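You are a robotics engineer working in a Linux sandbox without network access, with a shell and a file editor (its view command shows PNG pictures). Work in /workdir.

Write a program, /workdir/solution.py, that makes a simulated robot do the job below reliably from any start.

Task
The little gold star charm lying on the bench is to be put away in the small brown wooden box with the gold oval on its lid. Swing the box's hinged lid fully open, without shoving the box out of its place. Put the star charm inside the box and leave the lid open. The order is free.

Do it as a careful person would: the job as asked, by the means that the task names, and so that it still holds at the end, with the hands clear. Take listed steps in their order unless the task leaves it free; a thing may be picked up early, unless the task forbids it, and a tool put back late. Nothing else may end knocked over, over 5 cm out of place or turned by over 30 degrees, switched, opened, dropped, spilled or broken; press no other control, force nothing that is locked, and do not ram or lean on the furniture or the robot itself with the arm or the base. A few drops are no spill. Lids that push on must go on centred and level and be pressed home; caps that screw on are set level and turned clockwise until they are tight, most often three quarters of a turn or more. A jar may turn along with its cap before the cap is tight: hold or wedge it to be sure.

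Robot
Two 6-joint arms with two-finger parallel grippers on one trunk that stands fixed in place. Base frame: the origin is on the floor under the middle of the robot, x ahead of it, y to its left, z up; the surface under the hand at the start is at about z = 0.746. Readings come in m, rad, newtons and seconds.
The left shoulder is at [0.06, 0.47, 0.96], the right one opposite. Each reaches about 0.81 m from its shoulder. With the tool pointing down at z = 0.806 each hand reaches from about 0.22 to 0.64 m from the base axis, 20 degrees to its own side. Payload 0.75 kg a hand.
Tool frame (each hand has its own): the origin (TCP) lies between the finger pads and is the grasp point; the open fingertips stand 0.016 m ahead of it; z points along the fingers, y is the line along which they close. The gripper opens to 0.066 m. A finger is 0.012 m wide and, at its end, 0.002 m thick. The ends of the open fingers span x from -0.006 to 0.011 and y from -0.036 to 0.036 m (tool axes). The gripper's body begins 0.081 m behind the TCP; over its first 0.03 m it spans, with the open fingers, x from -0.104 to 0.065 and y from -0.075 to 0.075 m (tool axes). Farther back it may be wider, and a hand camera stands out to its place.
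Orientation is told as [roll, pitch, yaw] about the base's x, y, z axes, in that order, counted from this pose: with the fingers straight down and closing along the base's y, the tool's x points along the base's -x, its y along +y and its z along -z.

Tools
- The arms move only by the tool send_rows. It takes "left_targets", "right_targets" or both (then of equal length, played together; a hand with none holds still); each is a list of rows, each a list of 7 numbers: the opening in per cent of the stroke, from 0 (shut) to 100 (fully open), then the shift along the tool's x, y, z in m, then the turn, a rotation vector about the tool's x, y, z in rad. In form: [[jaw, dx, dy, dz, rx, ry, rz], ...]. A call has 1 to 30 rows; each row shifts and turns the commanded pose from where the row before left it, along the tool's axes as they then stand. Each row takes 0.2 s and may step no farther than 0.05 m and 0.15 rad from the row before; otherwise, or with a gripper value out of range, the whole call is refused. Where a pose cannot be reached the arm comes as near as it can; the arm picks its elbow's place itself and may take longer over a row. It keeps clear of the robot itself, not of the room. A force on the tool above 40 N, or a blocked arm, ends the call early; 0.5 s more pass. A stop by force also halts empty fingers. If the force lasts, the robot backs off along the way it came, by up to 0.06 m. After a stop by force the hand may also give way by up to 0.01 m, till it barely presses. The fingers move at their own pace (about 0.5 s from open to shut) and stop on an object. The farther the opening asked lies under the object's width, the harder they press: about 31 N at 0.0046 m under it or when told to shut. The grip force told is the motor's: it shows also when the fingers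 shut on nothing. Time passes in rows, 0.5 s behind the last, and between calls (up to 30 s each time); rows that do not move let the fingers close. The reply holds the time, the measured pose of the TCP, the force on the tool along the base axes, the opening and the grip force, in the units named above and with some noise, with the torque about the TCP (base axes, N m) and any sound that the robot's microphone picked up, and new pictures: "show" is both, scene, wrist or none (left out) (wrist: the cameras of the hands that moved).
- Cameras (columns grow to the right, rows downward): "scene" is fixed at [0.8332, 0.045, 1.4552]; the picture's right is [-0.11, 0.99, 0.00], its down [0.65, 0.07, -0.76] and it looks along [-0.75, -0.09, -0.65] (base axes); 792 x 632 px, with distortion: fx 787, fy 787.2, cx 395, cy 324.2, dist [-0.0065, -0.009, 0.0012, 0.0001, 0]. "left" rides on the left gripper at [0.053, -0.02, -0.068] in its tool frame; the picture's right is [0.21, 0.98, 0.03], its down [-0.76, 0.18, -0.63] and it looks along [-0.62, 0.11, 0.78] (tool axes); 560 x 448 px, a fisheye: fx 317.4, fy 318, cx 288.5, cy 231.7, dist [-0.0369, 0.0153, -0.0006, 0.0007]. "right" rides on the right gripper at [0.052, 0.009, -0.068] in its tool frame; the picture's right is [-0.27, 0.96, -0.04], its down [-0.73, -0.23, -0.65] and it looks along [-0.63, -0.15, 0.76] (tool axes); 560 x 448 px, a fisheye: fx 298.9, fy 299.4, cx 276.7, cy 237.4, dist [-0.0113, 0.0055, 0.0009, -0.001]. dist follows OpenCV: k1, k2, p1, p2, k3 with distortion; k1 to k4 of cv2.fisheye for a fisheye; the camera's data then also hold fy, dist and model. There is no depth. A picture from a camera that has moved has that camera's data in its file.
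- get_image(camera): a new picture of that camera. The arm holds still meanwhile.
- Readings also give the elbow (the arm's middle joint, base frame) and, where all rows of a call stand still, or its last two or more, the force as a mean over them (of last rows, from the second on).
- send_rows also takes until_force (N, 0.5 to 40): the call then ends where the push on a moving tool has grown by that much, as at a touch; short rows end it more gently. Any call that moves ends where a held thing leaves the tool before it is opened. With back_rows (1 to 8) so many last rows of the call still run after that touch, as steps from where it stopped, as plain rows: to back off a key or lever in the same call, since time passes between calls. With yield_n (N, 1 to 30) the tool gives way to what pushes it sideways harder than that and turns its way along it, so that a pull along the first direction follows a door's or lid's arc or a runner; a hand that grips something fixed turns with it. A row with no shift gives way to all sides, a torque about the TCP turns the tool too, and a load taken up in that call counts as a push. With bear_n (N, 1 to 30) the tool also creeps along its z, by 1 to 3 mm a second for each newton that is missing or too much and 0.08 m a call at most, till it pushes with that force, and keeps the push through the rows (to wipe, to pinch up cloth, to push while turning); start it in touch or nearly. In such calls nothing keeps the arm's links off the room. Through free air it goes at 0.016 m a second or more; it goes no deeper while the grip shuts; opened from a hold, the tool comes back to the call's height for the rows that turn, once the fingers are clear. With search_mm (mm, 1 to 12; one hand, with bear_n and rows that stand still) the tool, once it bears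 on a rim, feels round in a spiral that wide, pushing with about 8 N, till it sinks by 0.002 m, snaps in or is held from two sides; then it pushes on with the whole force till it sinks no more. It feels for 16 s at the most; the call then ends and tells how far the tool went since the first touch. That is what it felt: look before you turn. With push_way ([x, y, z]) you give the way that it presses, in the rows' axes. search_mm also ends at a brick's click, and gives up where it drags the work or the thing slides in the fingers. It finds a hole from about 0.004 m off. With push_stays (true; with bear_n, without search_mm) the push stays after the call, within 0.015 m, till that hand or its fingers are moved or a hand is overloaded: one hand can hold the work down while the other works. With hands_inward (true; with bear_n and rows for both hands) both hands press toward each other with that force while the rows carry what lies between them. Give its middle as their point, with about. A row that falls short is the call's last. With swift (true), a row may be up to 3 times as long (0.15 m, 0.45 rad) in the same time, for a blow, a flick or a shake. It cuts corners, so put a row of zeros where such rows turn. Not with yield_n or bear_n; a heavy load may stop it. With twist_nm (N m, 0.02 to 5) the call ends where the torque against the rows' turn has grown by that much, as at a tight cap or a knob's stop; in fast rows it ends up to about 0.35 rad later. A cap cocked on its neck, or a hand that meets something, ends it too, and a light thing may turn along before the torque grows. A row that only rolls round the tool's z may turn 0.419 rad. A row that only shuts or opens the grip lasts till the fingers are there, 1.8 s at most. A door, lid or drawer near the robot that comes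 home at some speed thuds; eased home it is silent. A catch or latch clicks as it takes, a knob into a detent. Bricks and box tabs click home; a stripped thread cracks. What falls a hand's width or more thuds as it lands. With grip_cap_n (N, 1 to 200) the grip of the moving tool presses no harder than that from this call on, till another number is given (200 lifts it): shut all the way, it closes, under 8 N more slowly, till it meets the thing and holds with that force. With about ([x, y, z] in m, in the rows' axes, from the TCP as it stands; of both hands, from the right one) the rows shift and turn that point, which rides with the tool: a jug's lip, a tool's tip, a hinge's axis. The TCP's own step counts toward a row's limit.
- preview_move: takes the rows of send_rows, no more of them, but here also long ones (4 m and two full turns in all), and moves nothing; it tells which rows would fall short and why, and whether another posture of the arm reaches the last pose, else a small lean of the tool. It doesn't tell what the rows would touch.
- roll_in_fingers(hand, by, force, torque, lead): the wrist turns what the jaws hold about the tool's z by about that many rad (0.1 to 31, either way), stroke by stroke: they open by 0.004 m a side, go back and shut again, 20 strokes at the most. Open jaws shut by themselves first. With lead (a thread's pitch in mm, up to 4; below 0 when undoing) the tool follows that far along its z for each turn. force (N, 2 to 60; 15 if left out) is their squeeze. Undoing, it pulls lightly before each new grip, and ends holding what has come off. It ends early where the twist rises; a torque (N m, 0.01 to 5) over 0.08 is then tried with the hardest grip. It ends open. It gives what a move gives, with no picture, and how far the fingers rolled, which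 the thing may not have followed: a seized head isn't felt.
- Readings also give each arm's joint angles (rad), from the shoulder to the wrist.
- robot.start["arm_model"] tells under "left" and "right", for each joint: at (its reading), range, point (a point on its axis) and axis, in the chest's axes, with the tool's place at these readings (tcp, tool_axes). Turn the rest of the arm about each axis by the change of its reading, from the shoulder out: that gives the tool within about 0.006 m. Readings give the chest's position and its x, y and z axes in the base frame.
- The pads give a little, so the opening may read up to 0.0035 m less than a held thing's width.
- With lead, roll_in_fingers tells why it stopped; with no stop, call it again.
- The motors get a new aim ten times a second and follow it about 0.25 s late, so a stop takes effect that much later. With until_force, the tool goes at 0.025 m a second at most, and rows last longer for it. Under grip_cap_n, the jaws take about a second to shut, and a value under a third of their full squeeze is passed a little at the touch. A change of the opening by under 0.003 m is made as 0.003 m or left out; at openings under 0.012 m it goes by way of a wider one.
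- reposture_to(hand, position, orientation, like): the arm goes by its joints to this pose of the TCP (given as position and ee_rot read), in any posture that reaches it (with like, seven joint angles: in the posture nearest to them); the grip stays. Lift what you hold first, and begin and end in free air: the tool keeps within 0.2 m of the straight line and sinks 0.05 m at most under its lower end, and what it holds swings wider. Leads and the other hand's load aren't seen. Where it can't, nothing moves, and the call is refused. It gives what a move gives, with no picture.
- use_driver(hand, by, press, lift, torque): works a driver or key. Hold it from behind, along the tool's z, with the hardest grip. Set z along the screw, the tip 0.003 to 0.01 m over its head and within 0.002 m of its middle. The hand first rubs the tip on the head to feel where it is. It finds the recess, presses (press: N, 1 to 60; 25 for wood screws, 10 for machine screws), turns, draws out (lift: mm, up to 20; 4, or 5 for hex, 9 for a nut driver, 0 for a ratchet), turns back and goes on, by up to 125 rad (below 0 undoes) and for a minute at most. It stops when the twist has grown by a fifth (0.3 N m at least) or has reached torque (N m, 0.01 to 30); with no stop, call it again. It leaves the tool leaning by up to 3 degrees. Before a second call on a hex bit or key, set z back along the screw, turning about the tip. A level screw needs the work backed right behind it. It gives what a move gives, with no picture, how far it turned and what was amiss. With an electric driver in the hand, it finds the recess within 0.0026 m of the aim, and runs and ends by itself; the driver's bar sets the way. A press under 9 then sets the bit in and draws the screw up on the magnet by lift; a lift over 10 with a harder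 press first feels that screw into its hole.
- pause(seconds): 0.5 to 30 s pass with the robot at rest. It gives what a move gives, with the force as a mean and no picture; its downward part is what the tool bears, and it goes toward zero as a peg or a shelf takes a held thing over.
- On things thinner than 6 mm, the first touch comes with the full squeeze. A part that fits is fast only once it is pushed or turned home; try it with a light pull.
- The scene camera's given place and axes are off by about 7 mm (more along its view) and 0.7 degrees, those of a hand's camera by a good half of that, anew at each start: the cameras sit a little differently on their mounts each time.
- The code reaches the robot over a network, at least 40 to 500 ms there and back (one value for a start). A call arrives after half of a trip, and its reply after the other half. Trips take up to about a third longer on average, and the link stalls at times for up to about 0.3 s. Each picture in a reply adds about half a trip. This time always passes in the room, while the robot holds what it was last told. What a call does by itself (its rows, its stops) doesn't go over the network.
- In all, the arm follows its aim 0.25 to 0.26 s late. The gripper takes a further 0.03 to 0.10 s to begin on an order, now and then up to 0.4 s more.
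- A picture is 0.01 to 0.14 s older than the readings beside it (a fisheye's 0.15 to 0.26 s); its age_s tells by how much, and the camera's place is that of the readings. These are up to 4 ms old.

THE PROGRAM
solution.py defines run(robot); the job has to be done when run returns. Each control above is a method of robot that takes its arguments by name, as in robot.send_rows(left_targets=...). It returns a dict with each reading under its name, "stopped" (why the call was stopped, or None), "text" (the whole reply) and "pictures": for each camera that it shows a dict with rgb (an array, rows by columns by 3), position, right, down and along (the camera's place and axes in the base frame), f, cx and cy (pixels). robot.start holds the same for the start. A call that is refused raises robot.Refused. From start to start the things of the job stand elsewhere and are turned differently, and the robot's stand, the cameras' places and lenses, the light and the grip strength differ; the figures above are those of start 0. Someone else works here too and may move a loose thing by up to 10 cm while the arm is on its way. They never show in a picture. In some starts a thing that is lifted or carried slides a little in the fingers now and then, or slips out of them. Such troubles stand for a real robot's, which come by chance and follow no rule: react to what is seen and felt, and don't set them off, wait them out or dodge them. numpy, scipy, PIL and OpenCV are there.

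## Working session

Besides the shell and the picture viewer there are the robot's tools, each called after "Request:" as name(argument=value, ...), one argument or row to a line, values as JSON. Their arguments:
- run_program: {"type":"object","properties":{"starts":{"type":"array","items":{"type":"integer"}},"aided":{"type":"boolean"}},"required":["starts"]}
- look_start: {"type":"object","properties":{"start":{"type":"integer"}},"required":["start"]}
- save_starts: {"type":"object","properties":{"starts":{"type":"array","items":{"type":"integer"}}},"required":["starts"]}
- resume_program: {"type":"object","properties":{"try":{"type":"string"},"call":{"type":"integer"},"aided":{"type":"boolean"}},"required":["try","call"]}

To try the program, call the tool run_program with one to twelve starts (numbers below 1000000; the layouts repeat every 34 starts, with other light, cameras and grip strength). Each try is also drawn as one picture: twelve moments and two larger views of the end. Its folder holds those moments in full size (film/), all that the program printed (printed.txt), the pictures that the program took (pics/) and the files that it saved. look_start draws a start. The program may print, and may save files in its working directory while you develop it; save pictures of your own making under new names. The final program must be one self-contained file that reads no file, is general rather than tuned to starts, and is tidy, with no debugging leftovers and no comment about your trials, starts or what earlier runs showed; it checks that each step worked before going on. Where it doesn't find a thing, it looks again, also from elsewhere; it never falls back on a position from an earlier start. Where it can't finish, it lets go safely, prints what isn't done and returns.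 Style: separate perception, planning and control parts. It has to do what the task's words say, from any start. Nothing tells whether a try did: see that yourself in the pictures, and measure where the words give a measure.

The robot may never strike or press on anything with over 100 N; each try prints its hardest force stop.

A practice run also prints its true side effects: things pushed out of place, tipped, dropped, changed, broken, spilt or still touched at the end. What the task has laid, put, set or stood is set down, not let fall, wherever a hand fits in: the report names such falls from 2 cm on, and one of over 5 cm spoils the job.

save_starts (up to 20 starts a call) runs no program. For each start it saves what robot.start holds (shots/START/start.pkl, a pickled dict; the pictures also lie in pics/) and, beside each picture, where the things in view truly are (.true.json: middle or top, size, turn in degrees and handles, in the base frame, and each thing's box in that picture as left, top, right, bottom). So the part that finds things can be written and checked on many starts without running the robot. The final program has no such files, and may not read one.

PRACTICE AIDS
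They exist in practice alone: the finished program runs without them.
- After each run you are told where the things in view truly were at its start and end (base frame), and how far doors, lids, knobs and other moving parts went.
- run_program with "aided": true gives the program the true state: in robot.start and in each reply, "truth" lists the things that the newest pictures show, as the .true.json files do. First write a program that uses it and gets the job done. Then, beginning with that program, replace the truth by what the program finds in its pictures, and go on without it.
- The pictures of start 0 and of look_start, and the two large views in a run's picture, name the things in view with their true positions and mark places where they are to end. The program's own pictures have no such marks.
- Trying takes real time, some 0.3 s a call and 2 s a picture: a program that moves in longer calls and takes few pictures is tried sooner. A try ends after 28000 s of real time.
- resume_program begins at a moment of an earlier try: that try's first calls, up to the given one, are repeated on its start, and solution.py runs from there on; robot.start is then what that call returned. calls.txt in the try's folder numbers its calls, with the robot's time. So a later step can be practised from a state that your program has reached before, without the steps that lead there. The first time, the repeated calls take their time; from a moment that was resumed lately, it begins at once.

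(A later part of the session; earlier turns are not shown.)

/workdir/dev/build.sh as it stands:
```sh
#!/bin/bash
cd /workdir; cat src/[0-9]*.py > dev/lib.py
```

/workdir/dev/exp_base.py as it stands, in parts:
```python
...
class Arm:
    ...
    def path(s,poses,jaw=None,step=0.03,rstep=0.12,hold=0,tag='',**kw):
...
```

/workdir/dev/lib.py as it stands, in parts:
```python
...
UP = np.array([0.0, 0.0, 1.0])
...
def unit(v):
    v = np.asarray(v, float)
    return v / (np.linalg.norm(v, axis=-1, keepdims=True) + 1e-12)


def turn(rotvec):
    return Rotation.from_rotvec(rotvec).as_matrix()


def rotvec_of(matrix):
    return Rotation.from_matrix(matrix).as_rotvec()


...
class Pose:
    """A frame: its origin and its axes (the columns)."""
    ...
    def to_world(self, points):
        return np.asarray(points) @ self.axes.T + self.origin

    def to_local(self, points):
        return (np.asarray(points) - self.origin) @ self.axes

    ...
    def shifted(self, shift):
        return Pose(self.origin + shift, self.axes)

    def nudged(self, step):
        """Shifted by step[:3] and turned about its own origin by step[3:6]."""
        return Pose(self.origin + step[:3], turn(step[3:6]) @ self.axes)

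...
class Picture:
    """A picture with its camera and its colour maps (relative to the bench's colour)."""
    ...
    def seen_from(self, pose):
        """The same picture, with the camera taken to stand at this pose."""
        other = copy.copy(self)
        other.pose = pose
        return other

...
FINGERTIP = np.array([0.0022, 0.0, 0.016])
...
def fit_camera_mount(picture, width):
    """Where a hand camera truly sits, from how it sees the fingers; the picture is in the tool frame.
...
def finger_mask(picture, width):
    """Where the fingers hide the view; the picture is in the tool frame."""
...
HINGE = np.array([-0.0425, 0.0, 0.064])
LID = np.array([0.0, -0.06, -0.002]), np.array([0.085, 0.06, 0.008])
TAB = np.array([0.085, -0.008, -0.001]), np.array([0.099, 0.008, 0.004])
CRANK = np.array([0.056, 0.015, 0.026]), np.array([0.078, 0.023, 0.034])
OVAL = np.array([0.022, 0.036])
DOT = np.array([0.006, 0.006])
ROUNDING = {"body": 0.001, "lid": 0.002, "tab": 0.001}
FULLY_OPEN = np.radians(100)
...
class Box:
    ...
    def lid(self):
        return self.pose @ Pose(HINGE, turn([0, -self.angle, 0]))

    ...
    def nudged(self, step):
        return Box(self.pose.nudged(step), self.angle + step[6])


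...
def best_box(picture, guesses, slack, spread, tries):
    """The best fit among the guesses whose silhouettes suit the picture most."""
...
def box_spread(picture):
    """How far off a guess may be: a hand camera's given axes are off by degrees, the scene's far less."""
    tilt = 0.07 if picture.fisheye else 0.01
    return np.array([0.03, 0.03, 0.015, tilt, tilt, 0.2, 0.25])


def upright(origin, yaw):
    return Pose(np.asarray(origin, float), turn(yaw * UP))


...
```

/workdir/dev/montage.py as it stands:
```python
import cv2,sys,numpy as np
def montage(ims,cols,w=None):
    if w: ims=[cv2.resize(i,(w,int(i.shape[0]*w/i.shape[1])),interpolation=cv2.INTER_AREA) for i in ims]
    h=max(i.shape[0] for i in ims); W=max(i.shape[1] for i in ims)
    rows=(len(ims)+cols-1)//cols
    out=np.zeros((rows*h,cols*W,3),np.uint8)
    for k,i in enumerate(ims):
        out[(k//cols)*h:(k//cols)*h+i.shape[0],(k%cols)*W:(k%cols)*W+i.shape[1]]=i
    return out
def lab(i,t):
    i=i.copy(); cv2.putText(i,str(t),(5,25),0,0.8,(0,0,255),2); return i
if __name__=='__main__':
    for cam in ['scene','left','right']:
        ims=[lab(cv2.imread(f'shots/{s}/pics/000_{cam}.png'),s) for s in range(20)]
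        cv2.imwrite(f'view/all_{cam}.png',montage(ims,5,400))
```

View /workdir/view/a.png

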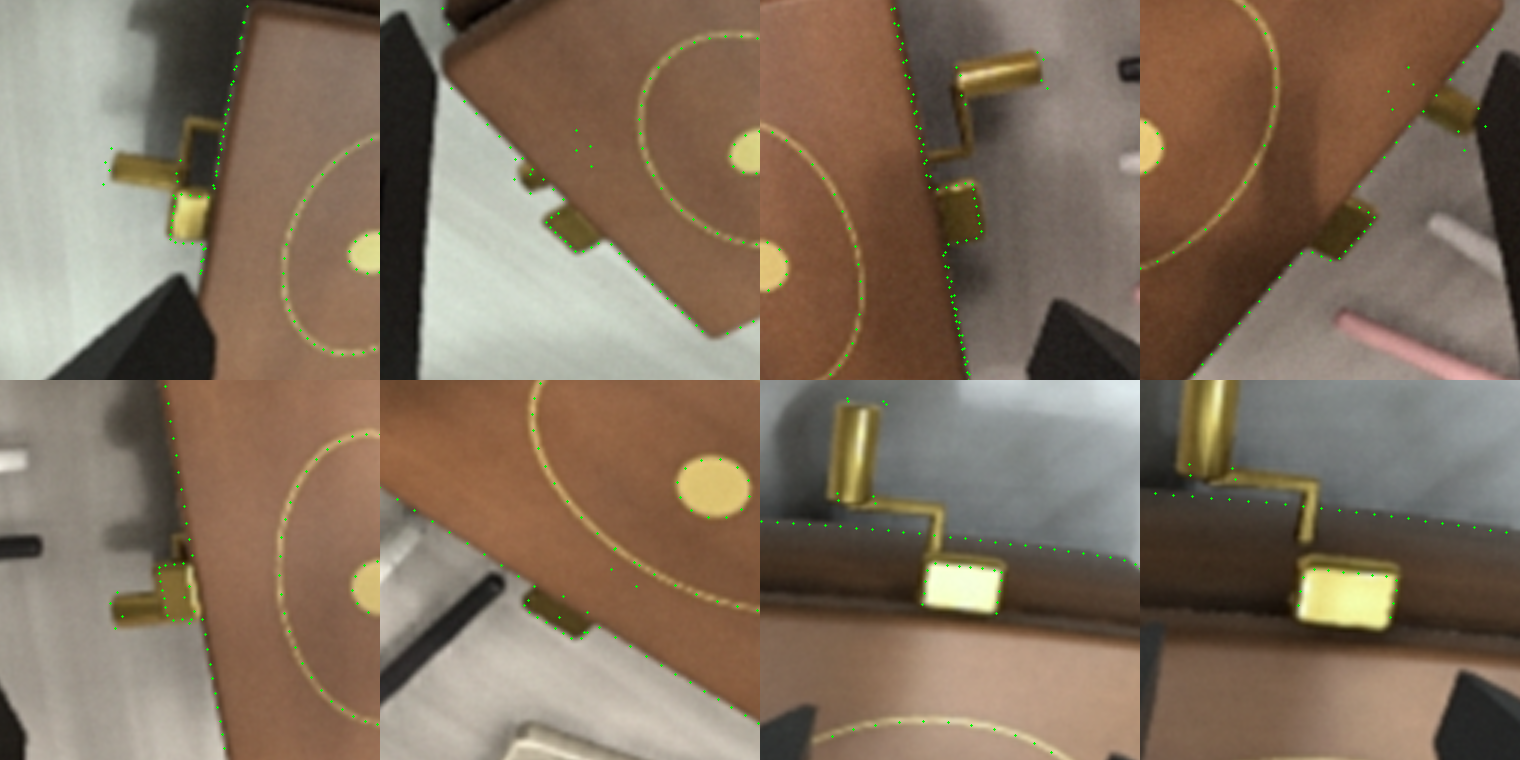

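```bash
cd /workdir; python3 - <<'E'
s=open('src/12_box.py').read()
s=s.replace("TAB = np.array([0.085, -0.008, -0.001]), np.array([0.099, 0.008, 0.004])","TAB = np.array([0.085, -0.007, 0.0]), np.array([0.095, 0.007, 0.004])")
s=s.replace("LID = np.array([0.0, -0.06, -0.002]), np.array([0.085, 0.06, 0.008])","LID = np.array([0.0, -0.0602, -0.002]), np.array([0.0853, 0.0602, 0.0083])")
s=s.replace("OVAL = np.array([0.022, 0.036])","OVAL = np.array([0.0225, 0.036])").replace("DOT = np.array([0.006, 0.006])","DOT = np.array([0.0062, 0.0066])")
s=s.replace('{"body": 0.001, "lid": 0.002, "tab": 0.001}','{"body": 0.0006, "lid": 0.0033, "tab": 0.001}').replace("np.array([0.078, 0.023, 0.034])","np.array([0.076, 0.023, 0.034])")
open('src/12_box.py','w').write(s)
E
cat > src/20_kin.py <<'E'
# ================================================================== planning
# A hand's pose is that of its fingertips: the tool's axes, set midway between the fingers' ends.

JOINTS = [0, 1, 3, 4, 5, 6]  # the third of the seven readings is no joint
TIP_IN_TOOL = Pose(FINGERTIP, np.eye(3))


class Kinematics:
    def __init__(self, start, hand):
        model = start["arm_model"][hand]
        chest = Pose(np.array(start["chest position"]), np.array(start["chest axes"]).T)
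        self.rest = np.array(model["at"])[JOINTS]
        self.low, self.high = np.array(model["range"])[JOINTS].T
        self.points = chest.to_world(model["point"])[JOINTS]
        self.axes = unit(np.array(model["axis"])[JOINTS] @ chest.axes.T)
        tool_axes = Rotation.from_matrix(chest.axes @ np.array(model["tool_axes"]).T).as_matrix()
        self.tip = Pose(chest.to_world(model["tcp"]), tool_axes) @ TIP_IN_TOOL
        self.shoulder = self.points[1]
        self.wrist_in_tip = self.tip.to_local(self.points[4])

    def chain(self, joints):
        """The fingertips' pose, and each joint's point and axis."""
        link, points, axes = Pose(np.zeros(3), np.eye(3)), [], []
        for point, axis, spin in zip(self.points, self.axes, turn(self.axes * (joints - self.rest)[:, None])):
            points.append(link.to_world(point))
            axes.append(link.axes @ axis)
            link = link @ Pose(point - spin @ point, spin)
        return link @ self.tip, np.array(points), np.array(axes)

    def forward(self, joints):
        return self.chain(joints)[0]

    def inverse(self, pose, near):
        """The joint angles for a pose, in the posture of the given ones; None if out of reach."""
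        joints = np.array(near, float)
        for _ in range(40):
            tip, points, axes = self.chain(joints)
            miss = np.r_[pose.origin - tip.origin, rotvec_of(pose.axes @ tip.axes.T)]
            if np.linalg.norm(miss) < 1e-5:
                return joints
            slopes = np.vstack([np.cross(axes, tip.origin - points).T, axes.T])
            step = slopes.T @ np.linalg.solve(slopes @ slopes.T + 1e-6 * np.eye(6), miss)
            joints += step * min(1.0, 0.4 / np.abs(step).max())
        return None


def tool_axes(camera_side, pointing):
    """Tool axes whose z points this way and whose x, the camera's side, is nearest to that way."""
    z = unit(pointing)
    y = unit(np.cross(z, camera_side))
    return np.column_stack([np.cross(y, z), y, z])


def between(a, b, step=0.02, angle_step=0.1):
    """Poses along the straight way from a to b, without a."""
    spin = rotvec_of(b.axes @ a.axes.T)
    count = int(max(np.linalg.norm(b.origin - a.origin) / step, np.linalg.norm(spin) / angle_step)) + 1
    return [a.nudged(np.r_[b.origin - a.origin, spin] * k / count) for k in range(1, count + 1)]


E
cat > dev/arm1.py <<'E'
import pickle
LOG=[];OUT=open('out.txt','w')
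np.set_printoptions(suppress=True,linewidth=200,precision=1)
def say(*a): print(*a,file=OUT,flush=True)
def things(r):
    t=r.get('truth') or []
    return {x['name']:x for x in t}
def tbox(T):
    b=T['music box'];l=T['music box lid'];ax=np.array(l['axis']);f=np.cross(UP,ax)
    y1=np.arctan2(f[1],f[0]);y2=np.radians(b['yaw']-90);y=np.angle(np.exp(1j*y1)+np.exp(1j*y2))
    return Box(upright([b['centre'][0],b['centre'][1],b['centre'][2]-0.031],y),np.radians(l['now']))
def run(robot):
    try: main(robot)
    finally: pickle.dump(dict(start=robot.start,log=LOG),open('log.pkl','wb'))
LAG_RISING=np.array([3,9,7,4,4,3])*1e-3
LAG_FALLING=np.array([-3,-22,-7,-3,-4,-4])*1e-3
class Arm:
    def __init__(s,robot,hand):
        s.robot,s.hand=robot,hand;s.kin=Kinematics(robot.start,hand);s.jaw=100.
        s.take(robot.start);s.aim=s.joints.copy()
        s.rising=LAG_RISING.copy();s.falling=LAG_FALLING.copy();s.error=np.zeros(6)
        p=Picture(robot.start['pictures'][hand]);s.mount,sc=fit_camera_mount(p.seen_from(s.tool.inverse()@p.pose),s.width);say('mount',sc)
    def take(s,r):
        h=s.hand;s.reply=r
        s.tool=Pose(np.array(r[h+'_position']),Rotation.from_euler('xyz',r[h+'_ee_rot']).as_matrix()@np.diag([-1.,1,-1]))
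        s.read=s.tool@TIP_IN_TOOL;s.width=r[h+'_width']
        s.joints=s.kin.inverse(s.read,np.array(r[h+'_joint angles'])[JOINTS])
    @property
    def pose(s): return s.read.nudged(s.error)
    def send(s,aims,tag='',**kw):
        rows=[];last=s.kin.forward(s.aim)@TIP_IN_TOOL.inverse()
        for a in aims:
            nx=s.kin.forward(a)@TIP_IN_TOOL.inverse()
            for p in between(last,nx,0.049,0.149):
                d=last.inverse()@p;last=p;rows.append([float(x) for x in (s.jaw,*d.origin,*rotvec_of(d.axes))])
        for k in range(0,len(rows),30):
            r=s.robot.send_rows(**{s.hand+'_targets':rows[k:k+30]},**kw)
        s.take(r);s.aim=aims[-1]
        LOG.append(dict(tag=tag,h=s.hand,r=r,aim=s.aim,q=s.joints))
    def glide(s,poses,step=0.025,tag='',dead=0.0015,**kw):
        way=[];last=s.pose
        for p in poses: way+=between(last,p,step,0.12);last=p
        q=s.joints;aim=s.aim.copy();ref=q.copy();aims=[];q0=q.copy();dirn=np.zeros(6)
        for p in way:
            q=s.kin.inverse(p.nudged(-s.error),q)
            assert q is not None and (q>s.kin.low).all() and (q<s.kin.high).all(),q
            mv=np.abs(q-ref)>dead*np.array([1,1,1.3,3,3,8])
            dirn=np.where(mv,np.sign(q-ref),dirn)
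            aim=np.where(mv,q+np.where(q>ref,s.rising,s.falling),aim);ref=np.where(mv,q,ref);aims.append(aim)
        s.send(aims,tag,**kw)
        lag=s.aim-s.joints
        s.rising=np.where(dirn>0,np.clip(lag,LAG_RISING-0.008,LAG_RISING*2+.008),s.rising);s.falling=np.where(dirn<0,np.clip(lag,LAG_FALLING*2-.008,LAG_FALLING*.5+.004),s.falling)
        T=things(s.reply);ex=''
        if 'music box lid' in T: ex+=f" lid {T['music box lid']['now']}"
        if 'music box' in T: ex+=f" box {T['music box']['centre']} {T['music box']['yaw']} {T['music box']['tilt']}"
        say(len(LOG),tag,'miss',(s.pose.origin-last.origin)*1e3,'lag',lag*1e3,'w',s.width,s.reply[s.hand+'_grasp_force'],s.reply['stopped'] or '',ex)
    def settle(s,pose,tol=0.001,n=5,tag='settle'):
        for k in range(n):
            if np.abs(s.pose.origin-pose.origin).max()<tol and np.linalg.norm(rotvec_of(s.pose.axes@pose.axes.T))<0.03: break
            s.glide([pose],tag=tag)
    def grip(s,jaw,**kw):
        s.jaw=jaw;s.send([s.aim]*3,'grip',**kw);say('grip',s.width,s.reply[s.hand+'_grasp_force'])
    def look(s):
        r=s.robot.get_image(camera=s.hand);LOG.append(dict(tag='look',h=s.hand,r={**s.reply,**r}))
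        p=Picture(r['pictures'][s.hand]);p.hidden=finger_mask(p.seen_from(s.mount),s.width)
        p.pose=s.pose@TIP_IN_TOOL.inverse()@s.mount;return p
    def locate(s,box,lid=0.01):
        p=s.look();b=best_box(p,[box.nudged(np.array([0,0,dz,0,0,y,0])) for y in (-.08,0,.08) for dz in (-.01,0,.01)],0.03,box_spread(p)*[1,1,1,1,1,1,lid],4)
        true=box.pose@b.pose.inverse()@s.pose
        e=np.r_[true.origin-s.read.origin,rotvec_of(true.axes@s.read.axes.T)]
        say('   locate',round(b.score,2),e[:3]*1e3,np.degrees(e[3:]),np.degrees(b.angle).round(1))
        return e,b
E
cat > dev/e3.py <<'E'
def main(robot):
    box=tbox(things(robot.start));a=Arm(robot,'left')
    G=np.array([0.0915,0,0.002])
    def at(ang,back=0,lean=0):
        R=tool_axes(box.front,-UP*np.cos(lean)-box.front*np.sin(lean))
        return Pose(replace(box,angle=ang).lid.to_world(G)+R@[0.003,0,0.003-back],R)
    a.glide([at(box.angle,0.1)],tag='above');a.error,_=a.locate(box)
    a.jaw=55
    a.glide([at(box.angle,0.03,0.2)],tag='near');a.error,_=a.locate(box)
    a.settle(at(box.angle,0.015,0.2));a.error,_=a.locate(box)
    a.settle(at(box.angle,0,0.2));a.error,_=a.locate(box)
    a.settle(at(box.angle,0,0.2));robot.get_image(camera='scene')
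    a.grip(0,grip_cap_n=10);a.locate(box)
    for ang in np.radians(np.arange(10,101,10)):
        if ang<box.angle+0.05: continue
        a.glide([at(ang,0,0.2*(1-ang/1.745))],step=0.005,tag=f'arc{np.degrees(ang):.0f}')
        if round(np.degrees(ang))%20==0: a.locate(tbox(things(robot.get_image(camera='scene'))))
    a.grip(55);a.glide([a.pose.shifted(UP*0.03)],tag='up')
    a.jaw=100
    box=tbox(things(robot.get_image(camera='scene')))
    for off,yaw in (([0.04,0,0.2],0),([0.04,0,0.14],0),([0.03,0,0.2],0.8),([0.03,0,0.2],-0.8)):
        a.glide([Pose(box.pose.to_world(off),turn(UP*yaw)@at(0).axes)],tag='view');a.locate(box)
    r=robot.get_image(camera='scene');LOG.append(dict(tag='look',h='left',r={**a.reply,**r}))
E
dev/build.sh; cat dev/lib.py dev/arm1.py dev/e3.py > solution.py
```

```text
(no output)
```

Request:
run_program(
  starts=[10],
  aided=true,
)

```text
start 10: the program ran to its end; ended at 56 s after 51 calls; force stops 0; side effects: none; picture: runs/004_start10/film.png
truly, at the start (base frame, m): music box lid middle [0.368, 0.142, 0.822], turned to -0.0 degrees (shut 0.0, open 100.0); star charm middle [0.377, -0.09, 0.757], turned 3.0 degrees; music box middle [0.368, 0.142, 0.785], turned -67.0 degrees; music box crank middle [0.317, 0.102, 0.784], turned to 0.5 degrees (shut 0.0, open 360.0); brush washer key middle [0.466, -0.205, 0.782], slid to -0.0 (shut 0.0, open 0.002); make-up brush middle [0.512, -0.038, 0.764], turned 2.0 degrees; make-up brush middle [0.532, -0.074, 0.764], turned 1.0 degrees; bangle middle [0.54, 0.054, 0.763], turned -89.0 degrees; make-up brush middle [0.532, -0.104, 0.764], turned 1.0 degrees; ring dish middle [0.539, 0.071, 0.76], turned -89.0 degrees; brush washer mat middle [0.534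, -0.204, 0.787], turned to -0.0 degrees (shut 0.0, open 360.0); brush washer middle [0.52, -0.204, 0.792], turned -89.0 degrees; nail drill switch middle [0.437, 0.296, 0.784], slid to 0.0 (shut 0.0, open 0.008); nail polish cap middle [0.51, 0.323, 0.809], turned -39.0 degrees; nail polish cap middle [0.53, 0.234, 0.809], turned -33.0 degrees; nail drill middle [0.439, 0.292, 0.767], turned -66.0 degrees
truly, at the end (base frame, m): music box lid middle [0.349, 0.133, 0.822], turned to -0.0 degrees (shut 0.0, open 100.0); star charm middle [0.377, -0.09, 0.757], turned 3.0 degrees; music box middle [0.349, 0.133, 0.785], turned -67.0 degrees; music box swan middle [0.373, 0.159, 0.789], turned to 103.6 degrees (shut 0.0, open 360.0); music box crank middle [0.293, 0.107, 0.767], turned to 83.9 degrees (shut 0.0, open 360.0); nail drill bit middle [0.474, 0.212, 0.765], turned to 0.0 degrees (shut 0.0, open 360.0); nail drill switch middle [0.437, 0.296, 0.784], slid to 0.0 (shut 0.0, open 0.008); ring middle [0.52, 0.112, 0.761], turned -89.0 degrees; nail drill middle [0.439, 0.292, 0.767], turned -66.0 degrees; felt cleaning pad middle [0.538, 0.176, 0.767]; bangle middle [0.54, 0.054, 0.763], turned -89.0 degrees; ring dish middle [0.539, 0.071, 0.76], turned -89.0 degrees; nail polish bottle middle [0.53, 0.234, 0.777], turned -33.0 degrees; ring middle [0.559, 0.113, 0.762], turned -89.0 degrees; brush washer key middle [0.466, -0.205, 0.782], slid to -0.0 (shut 0.0, open 0.002); make-up brush middle [0.512, -0.038, 0.764], turned 2.0 degrees
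truly, parts that move: music box lid turns from 0 (shut) to 100 (open) degrees: -0 at the start, -0 to 0.1 on the way, -0 at the end; music box crank turns from 0 (shut) to 360 (open) degrees: 0.5 at the start, 0.5 to 83.9 on the way, 83.9 at the end; brush washer key slides from 0 (shut) to 2 (open) mm: -0 at the start, -0 to -0 on the way, -0 at the end; brush washer mat turns from 0 (shut) to 360 (open) degrees: -0 at the start, -0 to -0 on the way, -0 at the end; nail drill switch slides from 0 (shut) to 8 (open) mm: 0 at the start, 0 to 0 on the way, 0 at the end; nail drill bit turns from 0 (shut) to 360 (open) degrees: 0 at the start, 0 to 0 on the way, 0 at the end; music box swan turns from 0 (shut) to 360 (open) degrees: 103.6 at the start, 103.6 to 103.6 on the way, 103.6 at the end
```

```bash
cd /workdir; head -32 runs/004_start10/out.txt | tr -s ' '; python3 -c "
import sys,glob;sys.path.insert(0,'dev')
from montage import *
cv2.imwrite('view/a.png',montage([lab(cv2.imread(f),f[-12:]) for f in sorted(glob.glob('runs/004_start10/pics/*.png'))[3:9]],3,450))"
```

```text
mount 1.0
1 above miss [ 0.1 1.2 -0.4] lag [ 2.4 12.2 -13.2 2. 0.3 4.4] w 0.0659 0.1 lid -0.0 box [0.368, 0.142, 0.785] -67.0 0
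 locate 0.92 [0.7 3.8 1.9] [ 1.3 1.2 -0.9] 0.0
3 near miss [-0.5 2.3 -0.1] lag [ 4.4 14.2 3.5 -4.4 -4.5 2.8] w 0.0359 0.0 lid -0.0 box [0.368, 0.142, 0.785] -67.0 0
 locate 0.84 [0.5 3.8 0.4] [ 2. 0.5 -0.5] 0.0
5 settle miss [ 0.9 0.8 -1.4] lag [ -2.4 7.6 8.9 8.4 -11.3 -5.4] w 0.0359 0.1 lid -0.0 box [0.368, 0.142, 0.785] -67.0 0
6 settle miss [ 0.9 1.5 -2. ] lag [ 1.2 -25.3 6.8 2.8 -8.5 0.6] w 0.0359 0.1 lid -0.0 box [0.368, 0.142, 0.785] -67.0 0
7 settle miss [ 1.5 -3.3 1. ] lag [ 4.4 -24.6 -10.9 3.9 0.9 -0.6] w 0.0359 0.1 lid -0.0 box [0.368, 0.142, 0.785] -67.0 0
8 settle miss [-0.7 0.5 -0.3] lag [ 3.2 -25.1 5.4 4.6 2.6 -1. ] w 0.0359 0.0 lid -0.0 box [0.368, 0.142, 0.785] -67.0 0
 locate 0.83 [ 0.7 3.7 -0. ] [ 1.8 0.6 -0.3] 0.0
10 settle miss [ 1.1 -0.4 1.7] lag [-1.4 14.1 0.3 -0.7 0.7 -1.6] w 0.0362 0.3 lid -0.0 box [0.368, 0.142, 0.785] -67.0 0
11 settle miss [ 1.6 -0.6 0.8] lag [-1.3 13.4 -7. -1. 2. -1. ] w 0.0362 0.2 lid -0.0 box [0.368, 0.142, 0.785] -67.0 0
12 settle miss [ 1.5 -0.5 0.6] lag [-2.4 13.1 3.4 1.8 2.7 -4. ] w 0.0362 0.0 lid -0.0 box [0.368, 0.142, 0.785] -67.0 0
13 settle miss [ 0.6 0.4 -1.3] lag [-1.1 9.1 6.7 8.8 -0.1 1. ] w 0.0356 0.0 lid -0.0 box [0.368, 0.142, 0.785] -67.0 0
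14 settle miss [-0.1 1.3 -0.9] lag [ -1.6 -26.5 6.3 9.2 -0.9 -6.7] w 0.0359 0.2 lid -0.0 box [0.368, 0.142, 0.785] -67.0 0
 locate 0.82 [ 0.7 4. -0. ] [ 1.7 0.5 -0.4] 0.0
16 settle miss [-0.5 0.5 -0.1] lag [ 5.4 -25.2 -9.9 4.7 -0.9 0.1] w 0.0359 0.1 lid -0.0 box [0.368, 0.142, 0.785] -67.0 0
grip 0.0159 9.0
 locate 0.79 [ 0.4 4.1 -0.4] [ 1.7 0.4 -0.4] 0.0
19 arc10 miss [-0.6 1.2 -3.2] lag [ -0.7 -31.1 -14.7 8.7 7.2 -0.6] w 0.0159 8.7 lid 0.1 box [0.366, 0.142, 0.79] -68.0 7
20 arc20 miss [-0.4 -0.2 -1.1] lag [ -0.9 -35.6 -11.2 6.5 3.6 -7.5] w 0.0159 9.8 lid 0.1 box [0.361, 0.139, 0.798] -67.0 20
 locate 0.49 [1.8 5.7 8.3] [ 2. 1.9 -0.4] 0.1
22 arc30 miss [ 2.3 -3.5 7.2] lag [ 0.9 -27.2 2.1 1.3 -1.7 1.2] w 0.0 10.5 stopped in row 4 (left hand): the held thing left the tool; the commanded pose is now the measured one lid -0.0 box [0.349, 0.133, 0.785] -67.0 0
23 arc40 miss [-5.2 -5.2 -5.9] lag [-24.1 -28.6 -20.2 24.3 34.1 -35.9] w 0.0 10.6 stopped in row 1 (left hand): the held thing left the tool; the commanded pose is now the measured one lid -0.0 box [0.349, 0.133, 0.785] -67.0 0
 locate 0.88 [0.4 3.8 0.3] [ 1.4 0.7 -0.8] -0.0
25 arc50 miss [-2.3 -3.3 -5.7] lag [-26. -34.3 -32.6 25.3 41.6 -34.1] w 0.0 10.8 lid -0.0 box [0.349, 0.133, 0.785] -67.0 0
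26 arc60 miss [-2.7 -4.4 -3.8] lag [-27.7 -33.8 -36.7 23.6 44.7 -33.8] w 0.0 10.7 lid -0.0 box [0.349, 0.133, 0.785] -67.0 0
 locate 0.92 [0.1 3.1 0. ] [ 1.6 0.7 -1. ] -0.0
28 arc70 miss [ -2.8 -3.9 -13.5] lag [-27.7 -9.5 -33.8 24.4 44.2 -29.4] w 0.0 10.8 lid -0.0 box [0.349, 0.133, 0.785] -67.0 0
29 arc80 miss [-3.1 -4.3 -6.3] lag [-28.6 -39.9 -34.2 23.6 38.8 -36. ] w 0.0 10.9 lid -0.0 box [0.349, 0.133, 0.785] -67.0 0
 locate 0.92 [0.1 3.1 0.6] [ 1.3 0.9 -1. ] -0.0
31 arc90 miss [-3.6 -4.3 -6.6] lag [-29.7 -4.5 -36.4 24.8 39.4 -36.7] w 0.0 10.9 lid -0.0 box [0.349, 0.133, 0.785] -67.0 0
```

View /workdir/view/a.png

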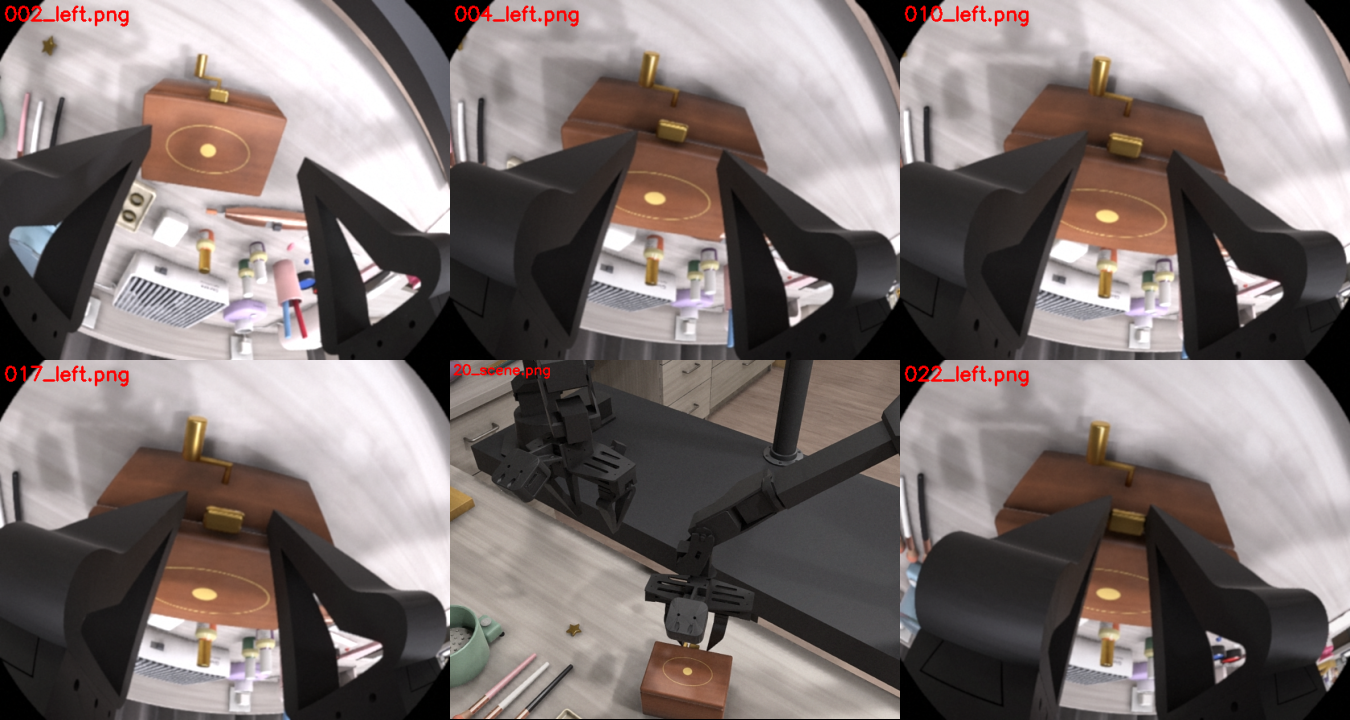

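```bash
cd /workdir; cat > dev/e4.py <<'E'
def main(robot):
    box=tbox(things(robot.start));a=Arm(robot,'left')
    G=np.array([0.0915,0,0.002])
    def at(ang,back=0,lean=0):
        R=tool_axes(box.front,-UP*np.cos(lean)-box.front*np.sin(lean))
        return Pose(replace(box,angle=ang).lid.to_world(G)+R@[0.002,0,0.003-back],R)
    a.jaw=55
    a.glide([at(box.angle,0.1)],tag='above')
    a.glide([at(box.angle,0.03,0.2)],tag='near');a.error,_=a.locate(box)
    a.glide([at(box.angle,0.012,0.2)])
    a.settle(at(box.angle,0,0.2))
    a.grip(0,grip_cap_n=10);say(a.reply['text'])
    for ang in np.arange(box.angle+0.07,1.75,0.07):
        a.glide([at(ang,0,0.2*(1-ang/1.745))],step=0.005,tag=f'arc{np.degrees(ang):.0f}')
        if 'sound' in a.reply['text']: say(a.reply['text'])
        if things(a.reply)['music box']['tilt']>5: 
            for k in range(3):
                T=things(robot.pause(seconds=5));say(T['music box lid']['now'],T['music box']['tilt'])
            a.glide([at(ang-0.1,0,0.2*(1-ang/1.745))],step=0.005,tag='back')
            break
    a.grip(55);a.glide([a.pose.shifted(UP*0.03)],tag='up')
    a.jaw=100
    box=tbox(things(a.reply))
    if box.angle<1: return
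    for off,yaw in (([0.04,0,0.2],0),([0.04,0,0.14],0),([0.03,0,0.2],-0.8)):
        a.glide([Pose(box.pose.to_world(off),turn(UP*yaw)@at(0).axes)],tag='view');a.locate(box)
    r=robot.get_image(camera='scene');LOG.append(dict(tag='look',h='left',r={**a.reply,**r}))
E
cat dev/lib.py dev/arm1.py dev/e4.py > solution.py
```

```text
(no output)
```

Request:
run_program(
  starts=[5,8,16],
  aided=true,
)

```text
start 5: the program ran to its end; ended at 54 s after 32 calls; force stops 0; side effects: none; picture: runs/005_start5/film.png
truly, at the start (base frame, m): music box lid middle [0.363, 0.138, 0.826], turned to 18.2 degrees (shut 0.0, open 100.0); star charm middle [0.292, -0.004, 0.748], turned 129.0 degrees; music box middle [0.362, 0.135, 0.776], turned -30.0 degrees; music box crank middle [0.345, 0.073, 0.775], turned to 0.5 degrees (shut 0.0, open 360.0); music box swan middle [0.362, 0.135, 0.78], turned to 0.0 degrees (shut 0.0, open 360.0); brush washer key middle [0.489, -0.135, 0.773], slid to -0.0 (shut 0.0, open 0.002); brush washer mat middle [0.557, -0.128, 0.779], turned to -0.0 degrees (shut 0.0, open 360.0); brush washer middle [0.543, -0.129, 0.784], turned -84.0 degrees; make-up brush middle [0.543, 0.001, 0.755], turned 6.0 degrees; make-up brush middle [0.54, 0.043, 0.755], turned -4.0 degrees; make-up brush middle [0.551, -0.034, 0.755], turned -8.0 degrees; bangle middle [0.552, 0.138, 0.754], turned -78.0 degrees; nail drill bit middle [0.407, 0.233, 0.757], turned to 0.0 degrees (shut 0.0, open 360.0); ring dish middle [0.548, 0.154, 0.751], turned -78.0 degrees; ring middle [0.523, 0.189, 0.752], turned -78.0 degrees; water jug middle [0.556, -0.277, 0.808], turned -104.0 degrees
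truly, at the end (base frame, m): music box lid middle [0.363, 0.138, 0.826], turned to 18.2 degrees (shut 0.0, open 100.0); star charm middle [0.292, -0.004, 0.748], turned 129.0 degrees; music box middle [0.362, 0.135, 0.776], turned -30.0 degrees; music box swan middle [0.362, 0.135, 0.78], turned to 0.0 degrees (shut 0.0, open 360.0); nail drill bit middle [0.407, 0.233, 0.757], turned to 0.0 degrees (shut 0.0, open 360.0); nail drill switch middle [0.379, 0.321, 0.775], slid to 0.0 (shut 0.0, open 0.008); music box crank middle [0.345, 0.073, 0.775], turned to 0.5 degrees (shut 0.0, open 360.0); nail polish cap middle [0.519, 0.328, 0.8], turned -93.0 degrees; nail drill middle [0.38, 0.317, 0.758], turned -72.0 degrees; felt cleaning pad middle [0.525, 0.251, 0.759]; ring middle [0.523, 0.189, 0.752], turned -78.0 degrees; nail polish bottle middle [0.519, 0.328, 0.769], turned -93.0 degrees; ring middle [0.559, 0.197, 0.753], turned -78.0 degrees; brush washer key middle [0.489, -0.135, 0.773], slid to -0.0 (shut 0.0, open 0.002); ring dish middle [0.548, 0.154, 0.751], turned -78.0 degrees; bangle middle [0.552, 0.138, 0.754], turned -78.0 degrees
truly, parts that move: music box lid turns from 0 (shut) to 100 (open) degrees: 18.2 at the start, 18.2 to 18.2 on the way, 18.2 at the end; music box crank turns from 0 (shut) to 360 (open) degrees: 0.5 at the start, 0.5 to 0.5 on the way, 0.5 at the end; music box swan turns from 0 (shut) to 360 (open) degrees: 0 at the start, 0 to 0 on the way, 0 at the end; brush washer key slides from 0 (shut) to 2 (open) mm: -0 at the start, -0 to -0 on the way, -0 at the end; brush washer mat turns from 0 (shut) to 360 (open) degrees: -0 at the start, -0 to -0 on the way, -0 at the end; nail drill bit turns from 0 (shut) to 360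 (open) degrees: 0 at the start, 0 to 0 on the way, 0 at the end; nail drill switch slides from 0 (shut) to 8 (open) mm: 0 at the start, 0 to 0 on the way, 0 at the end

start 8: the program ran to its end; ended at 47 s after 37 calls; force stops 0; side effects: none; picture: runs/005_start8/film.png
truly, at the start (base frame, m): music box lid middle [0.382, 0.213, 0.826], turned to 9.1 degrees (shut 0.0, open 100.0); star charm middle [0.368, -0.005, 0.755], turned -41.0 degrees; music box middle [0.382, 0.212, 0.783], turned 10.0 degrees; music box crank middle [0.41, 0.154, 0.782], turned to 0.5 degrees (shut 0.0, open 360.0); nail drill switch middle [0.471, 0.307, 0.782], slid to 0.0 (shut 0.0, open 0.008); nail polish cap middle [0.539, 0.3, 0.807], turned -61.0 degrees; brush washer key middle [0.464, -0.153, 0.78], slid to -0.0 (shut 0.0, open 0.002); nail drill middle [0.472, 0.304, 0.765], turned -66.0 degrees; gel brush middle [0.559, 0.446, 0.832], turned -92.0 degrees; gel brush middle [0.56, 0.473, 0.832], turned -92.0 degrees; nail polish cap middle [0.585, 0.338, 0.807], turned -102.0 degrees; loose nail tip middle [0.472, 0.442, 0.754], turned 33.0 degrees; nail polish cap middle [0.582, 0.384, 0.807], turned -116.0 degrees; nail polish bottle middle [0.539, 0.3, 0.775], turned -61.0 degrees; nail drill bit middle [0.508, 0.223, 0.763], turned to 0.0 degrees (shut 0.0, open 360.0); brush washer mat middle [0.532, -0.155, 0.785], turned to -0.0 degrees (shut 0.0, open 360.0)
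truly, at the end (base frame, m): music box lid middle [0.372, 0.262, 0.858], turned to 95.2 degrees (shut 0.0, open 100.0); star charm middle [0.368, -0.005, 0.755], turned -41.0 degrees; music box middle [0.381, 0.213, 0.783], turned 11.0 degrees; music box swan middle [0.381, 0.213, 0.787], turned to -0.0 degrees (shut 0.0, open 360.0); music box crank middle [0.41, 0.155, 0.782], turned to 0.7 degrees (shut 0.0, open 360.0); nail drill switch middle [0.471, 0.307, 0.782], slid to 0.0 (shut 0.0, open 0.008); nail drill bit middle [0.508, 0.223, 0.763], turned to 0.0 degrees (shut 0.0, open 360.0); nail polish cap middle [0.539, 0.3, 0.807], turned -61.0 degrees; nail drill middle [0.472, 0.304, 0.765], turned -66.0 degrees; ring middle [0.525, 0.175, 0.759], turned -96.0 degrees; felt cleaning pad middle [0.553, 0.225, 0.765]; bangle middle [0.537, 0.112, 0.76], turned -96.0 degrees; ring dish middle [0.539, 0.13, 0.758], turned -96.0 degrees; nail polish bottle middle [0.539, 0.3, 0.775], turned -61.0 degrees; ring middle [0.565, 0.17, 0.759], turned -96.0 degrees; nail polish cap middle [0.585, 0.338, 0.807], turned -102.0 degrees
truly, parts that move: music box lid turns from 0 (shut) to 100 (open) degrees: 9.1 at the start, 9.1 to 95.2 on the way, 95.2 at the end; music box crank turns from 0 (shut) to 360 (open) degrees: 0.5 at the start, 0.5 to 0.7 on the way, 0.7 at the end; nail drill switch slides from 0 (shut) to 8 (open) mm: 0 at the start, 0 to 0 on the way, 0 at the end; brush washer key slides from 0 (shut) to 2 (open) mm: -0 at the start, -0 to -0 on the way, -0 at the end; nail drill bit turns from 0 (shut) to 360 (open) degrees: 0 at the start, 0 to 0 on the way, 0 at the end; brush washer mat turns from 0 (shut) to 360 (open) degrees: -0 at the start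, -0 to -0 on the way, -0 at the end; music box swan turns from 0 (shut) to 360 (open) degrees: 0 at the start, 0 to 0 on the way, -0 at the end

start 16: the program ran to its end; ended at 41 s after 38 calls; force stops 0; side effects: none; picture: runs/005_start16/film.png
truly, at the start (base frame, m): music box lid middle [0.392, 0.1, 0.825], turned to 9.2 degrees (shut 0.0, open 100.0); star charm middle [0.467, -0.082, 0.753], turned 9.0 degrees; music box middle [0.391, 0.1, 0.781], turned -121.0 degrees; music box crank middle [0.329, 0.117, 0.78], turned to 0.5 degrees (shut 0.0, open 360.0); nail drill switch middle [0.531, 0.18, 0.78], slid to 0.0 (shut 0.0, open 0.008); nail drill middle [0.533, 0.178, 0.763], turned -43.0 degrees; loose nail tip middle [0.577, 0.256, 0.753], turned -12.0 degrees
truly, at the end (base frame, m): music box lid middle [0.443, 0.07, 0.857], turned to 89.4 degrees (shut 0.0, open 100.0); star charm middle [0.467, -0.082, 0.753], turned 9.0 degrees; music box middle [0.404, 0.093, 0.781], turned -121.0 degrees; music box swan middle [0.404, 0.093, 0.785], turned to -0.2 degrees (shut 0.0, open 360.0); music box crank middle [0.342, 0.111, 0.78], turned to 0.8 degrees (shut 0.0, open 360.0); nail drill switch middle [0.531, 0.18, 0.78], slid to 0.0 (shut 0.0, open 0.008); nail drill middle [0.533, 0.178, 0.763], turned -43.0 degrees; nail drill bit middle [0.598, 0.118, 0.762], turned to 0.0 degrees (shut 0.0, open 360.0); ring middle [0.606, 0.035, 0.757], turned -96.0 degrees; loose nail tip middle [0.577, 0.256, 0.753], turned -12.0 degrees; nail polish cap middle [0.667, 0.191, 0.805], turned -52.0 degrees; ring dish middle [0.619, -0.009, 0.756], turned -96.0 degrees; bangle middle [0.617, -0.027, 0.759], turned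 -96.0 degrees; ring middle [0.641, 0.032, 0.758], turned -96.0 degrees; felt cleaning pad middle [0.666, 0.094, 0.764]; nail polish bottle middle [0.667, 0.191, 0.774], turned -52.0 degrees
truly, parts that move: music box lid turns from 0 (shut) to 100 (open) degrees: 9.2 at the start, 9.2 to 89.4 on the way, 89.4 at the end; music box crank turns from 0 (shut) to 360 (open) degrees: 0.5 at the start, 0.5 to 0.8 on the way, 0.8 at the end; nail drill switch slides from 0 (shut) to 8 (open) mm: 0 at the start, 0 to 0 on the way, 0 at the end; nail drill bit turns from 0 (shut) to 360 (open) degrees: 0 at the start, 0 to 0 on the way, 0 at the end; music box swan turns from 0 (shut) to 360 (open) degrees: 0 at the start, -0.3 to 0 on the way, -0.2 at the end
```

```bash
cd /workdir; for s in 5 8 16; do grep -E '^[0-9]+ (arc|back|up)|^[0-9.]+ [0-9]+$|sound|^grip' runs/005_start$s/out.txt | sed 's/lag \[[^]]*\]//' | tr -s ' '; done
```

```text
grip 0.0 0.0
11 arc22 miss [-3.9 0.3 44.1] w 0.0 0.0 lid 18.2 box [0.362, 0.135, 0.776] -30.0 0
12 arc26 miss [-2.1 -0.7 45.1] w 0.0 0.1 lid 18.2 box [0.362, 0.135, 0.776] -30.0 0
13 arc30 miss [-3.1 0.9 41.9] w 0.0 0.0 lid 18.2 box [0.362, 0.135, 0.776] -30.0 0
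14 arc34 miss [-2.2 2.6 42.8] w 0.0 0.1 lid 18.2 box [0.362, 0.135, 0.776] -30.0 0
15 arc38 miss [-0.8 1.8 41.3] w 0.0 0.1 lid 18.2 box [0.362, 0.135, 0.776] -30.0 0
16 arc42 miss [-2.6 3.5 38.7] w 0.0 0.1 lid 18.2 box [0.362, 0.135, 0.776] -30.0 0
17 arc46 miss [-2.5 4.5 37.6] w 0.0 0.1 lid 18.2 box [0.362, 0.135, 0.776] -30.0 0
18 arc50 miss [-1.9 4.9 38. ] w 0.0 0.0 lid 18.2 box [0.362, 0.135, 0.776] -30.0 0
19 arc54 miss [-2.8 6.7 34.5] w 0.0 0.0 lid 18.2 box [0.362, 0.135, 0.776] -30.0 0
20 arc58 miss [-1.7 6.8 35.7] w 0.0 0.0 lid 18.2 box [0.362, 0.135, 0.776] -30.0 0
21 arc62 miss [-2.3 7.2 32.7] w 0.0 0.1 lid 18.2 box [0.362, 0.135, 0.776] -30.0 0
22 arc66 miss [-3.8 8.3 30.1] w 0.0 0.0 lid 18.2 box [0.362, 0.135, 0.776] -30.0 0
23 arc70 miss [-3.7 8.5 27.7] w 0.0 0.1 lid 18.2 box [0.362, 0.135, 0.776] -30.0 0
24 arc74 miss [-3.6 9.6 24.7] w 0.0 0.1 lid 18.2 box [0.362, 0.135, 0.776] -30.0 0
25 arc78 miss [-4.2 10.5 18.8] w 0.0 0.1 lid 18.2 box [0.362, 0.135, 0.776] -30.0 0
26 arc82 miss [-4.5 10.2 16.7] w 0.0 0.1 lid 18.2 box [0.362, 0.135, 0.776] -30.0 0
27 arc86 miss [-5.4 9.8 15.4] w 0.0 0.1 lid 18.2 box [0.362, 0.135, 0.776] -30.0 0
28 arc90 miss [-4.7 9.8 13.8] w 0.0 0.0 lid 18.2 box [0.362, 0.135, 0.776] -30.0 0
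29 arc94 miss [-5. 9.8 12.4] w 0.0 0.1 lid 18.2 box [0.362, 0.135, 0.776] -30.0 0
30 arc98 miss [-5.8 9.1 11. ] w 0.0 0.1 lid 18.2 box [0.362, 0.135, 0.776] -30.0 0
grip 0.0359 0.0
32 up miss [ 6.4 7.5 33.8] w 0.0359 0.0 lid 18.2 box [0.362, 0.135, 0.776] -30.0 0
grip 0.0158 8.7
7 arc13 miss [ 0.4 0.5 -1.7] w 0.0158 8.6 lid 11.7 box [0.382, 0.213, 0.783] 11.0 0
8 arc17 miss [0.1 0.9 0.3] w 0.0158 8.6 lid 16.8 box [0.382, 0.213, 0.783] 11.0 0
9 arc21 miss [0.9 0.4 0.5] w 0.0158 9.1 lid 20.9 box [0.383, 0.213, 0.783] 11.0 0
10 arc25 miss [0.7 0.5 0.4] w 0.0158 8.8 lid 25.0 box [0.383, 0.213, 0.783] 11.0 0
11 arc29 miss [0.4 0.5 0.7] w 0.0158 8.7 lid 29.2 box [0.383, 0.213, 0.783] 11.0 0
12 arc33 miss [0.5 0. 0.2] w 0.0158 8.4 lid 32.8 box [0.382, 0.212, 0.783] 11.0 0
13 arc37 miss [-0. -0.3 0. ] w 0.0158 9.2 lid 36.6 box [0.382, 0.212, 0.783] 10.0 0
14 arc41 miss [-0.2 0.1 0.5] w 0.0158 8.9 lid 41.1 box [0.382, 0.212, 0.783] 10.0 0
15 arc45 miss [-0.1 -0.1 -0. ] w 0.0158 8.6 lid 44.6 box [0.382, 0.212, 0.783] 10.0 0
16 arc49 miss [-0. -0.5 -0.4] w 0.0158 8.7 lid 48.2 box [0.382, 0.212, 0.783] 11.0 0
17 arc53 miss [-0.4 1. 1.1] w 0.0158 8.4 lid 53.4 box [0.381, 0.212, 0.783] 11.0 0
18 arc57 miss [-0.2 -0.5 0.4] w 0.0158 8.7 lid 56.3 box [0.381, 0.212, 0.783] 11.0 0
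19 arc61 miss [0.2 0.6 1. ] w 0.0157 8.2 lid 60.8 box [0.381, 0.212, 0.783] 11.0 0
20 arc65 miss [ 0.2 -0.2 0.6] w 0.0158 9.3 lid 64.2 box [0.381, 0.213, 0.783] 11.0 0
21 arc69 miss [-0.1 -0.1 0.8] w 0.0158 9.9 lid 68.3 box [0.381, 0.213, 0.783] 11.0 0
22 arc73 miss [ 0.4 -1.1 0.2] w 0.0157 8.5 lid 71.3 box [0.381, 0.213, 0.783] 11.0 0
23 arc77 miss [ 0.1 -0.7 0.7] w 0.0157 8.5 lid 75.5 box [0.381, 0.213, 0.783] 11.0 0
24 arc81 miss [ 0.1 -0.2 0.9] w 0.0157 8.8 lid 80.0 box [0.381, 0.213, 0.783] 11.0 0
25 arc85 miss [0.1 0.4 1.2] w 0.0157 8.6 lid 84.2 box [0.381, 0.213, 0.783] 11.0 0
26 arc89 miss [0.1 0.9 1.1] w 0.0157 8.6 lid 88.4 box [0.381, 0.213, 0.783] 11.0 0
27 arc93 miss [0.1 0.9 0.8] w 0.0157 8.4 lid 92.2 box [0.381, 0.213, 0.783] 11.0 0
28 arc97 miss [ 0.4 -0.6 0.6] w 0.0157 8.7 lid 95.2 box [0.381, 0.213, 0.783] 11.0 0
grip 0.0367 0.0
30 up miss [-1.5 0.5 -2.9] w 0.0367 0.0 lid 95.2 box [0.381, 0.213, 0.783] 11.0 0
grip 0.0159 9.0
8 arc13 miss [-0.6 0.2 -1.4] w 0.0159 9.4 lid 13.7 box [0.391, 0.101, 0.781] -121.0 0
9 arc17 miss [-1.3 1.4 -0.9] w 0.0159 9.0 lid 17.9 box [0.39, 0.102, 0.781] -121.0 0
10 arc21 miss [-1.2 1. -0.3] w 0.0159 9.6 lid 22.7 box [0.39, 0.102, 0.781] -121.0 0
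11 arc25 miss [ 0.6 -0.6 1.1] w 0.0159 9.5 lid 27.7 box [0.391, 0.1, 0.781] -121.0 0
12 arc29 miss [-0.3 -0.1 -0.4] w 0.0159 9.1 lid 30.4 box [0.391, 0.1, 0.781] -121.0 0
13 arc33 miss [-0.3 -0.1 -0.3] w 0.0159 9.3 lid 34.6 box [0.391, 0.1, 0.781] -121.0 0
14 arc37 miss [-0.7 0.5 0.1] w 0.0159 9.4 lid 39.1 box [0.39, 0.101, 0.782] -121.0 0
15 arc41 miss [-0.1 -0.1 0.9] w 0.0159 9.8 lid 43.8 box [0.39, 0.101, 0.781] -121.0 0
16 arc45 miss [0.1 0. 0.1] w 0.0159 9.4 lid 47.3 box [0.39, 0.101, 0.781] -121.0 0
17 arc49 miss [ 0.1 -0.3 -0.1] w 0.0159 9.2 lid 51.3 box [0.39, 0.101, 0.781] -121.0 0
18 arc53 miss [ 0.4 -0.3 -0.4] w 0.0159 9.3 lid 55.2 box [0.39, 0.101, 0.781] -121.0 0
19 arc57 miss [-0.2 -0.2 -1. ] w 0.0159 9.6 lid 58.9 box [0.39, 0.101, 0.781] -121.0 0
20 arc61 miss [-0.5 -0.1 -1.3] w 0.0159 9.5 lid 62.7 box [0.39, 0.101, 0.781] -121.0 0
21 arc65 miss [-0.3 -0.1 -0.2] w 0.0159 8.9 lid 67.6 box [0.39, 0.101, 0.782] -121.0 0
22 arc69 miss [-0.3 -0.2 -0.1] w 0.0159 9.2 lid 71.7 box [0.39, 0.101, 0.782] -121.0 0
23 arc73 miss [-0.7 -0.2 -0.8] w 0.0159 9.6 lid 75.1 box [0.39, 0.101, 0.782] -121.0 0
24 arc77 miss [ 1. -0.5 -0.5] w 0.0159 9.6 lid 80.1 box [0.391, 0.101, 0.782] -121.0 0
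25 arc81 miss [-0.3 0.8 -1.5] w 0.0159 9.1 lid 82.0 box [0.391, 0.101, 0.781] -121.0 0
26 arc85 miss [-0.3 0.8 -1.5] w 0.0159 9.1 lid 85.4 box [0.392, 0.1, 0.781] -121.0 0
27 arc89 miss [1.1 0.1 0. ] w 0.0159 9.6 lid 88.0 box [0.397, 0.098, 0.782] -121.0 1
28 arc93 miss [-0.8 0.1 -0.4] w 0.0159 8.9 lid 88.5 box [0.399, 0.096, 0.782] -121.0 0
29 arc97 miss [0.3 0.2 2.5] w 0.0157 8.4 lid 89.4 box [0.404, 0.093, 0.782] -121.0 0
grip 0.0367 0.0
31 up miss [ 0. -0.1 -2.1] w 0.0367 0.1 lid 89.4 box [0.404, 0.093, 0.781] -121.0 0
```

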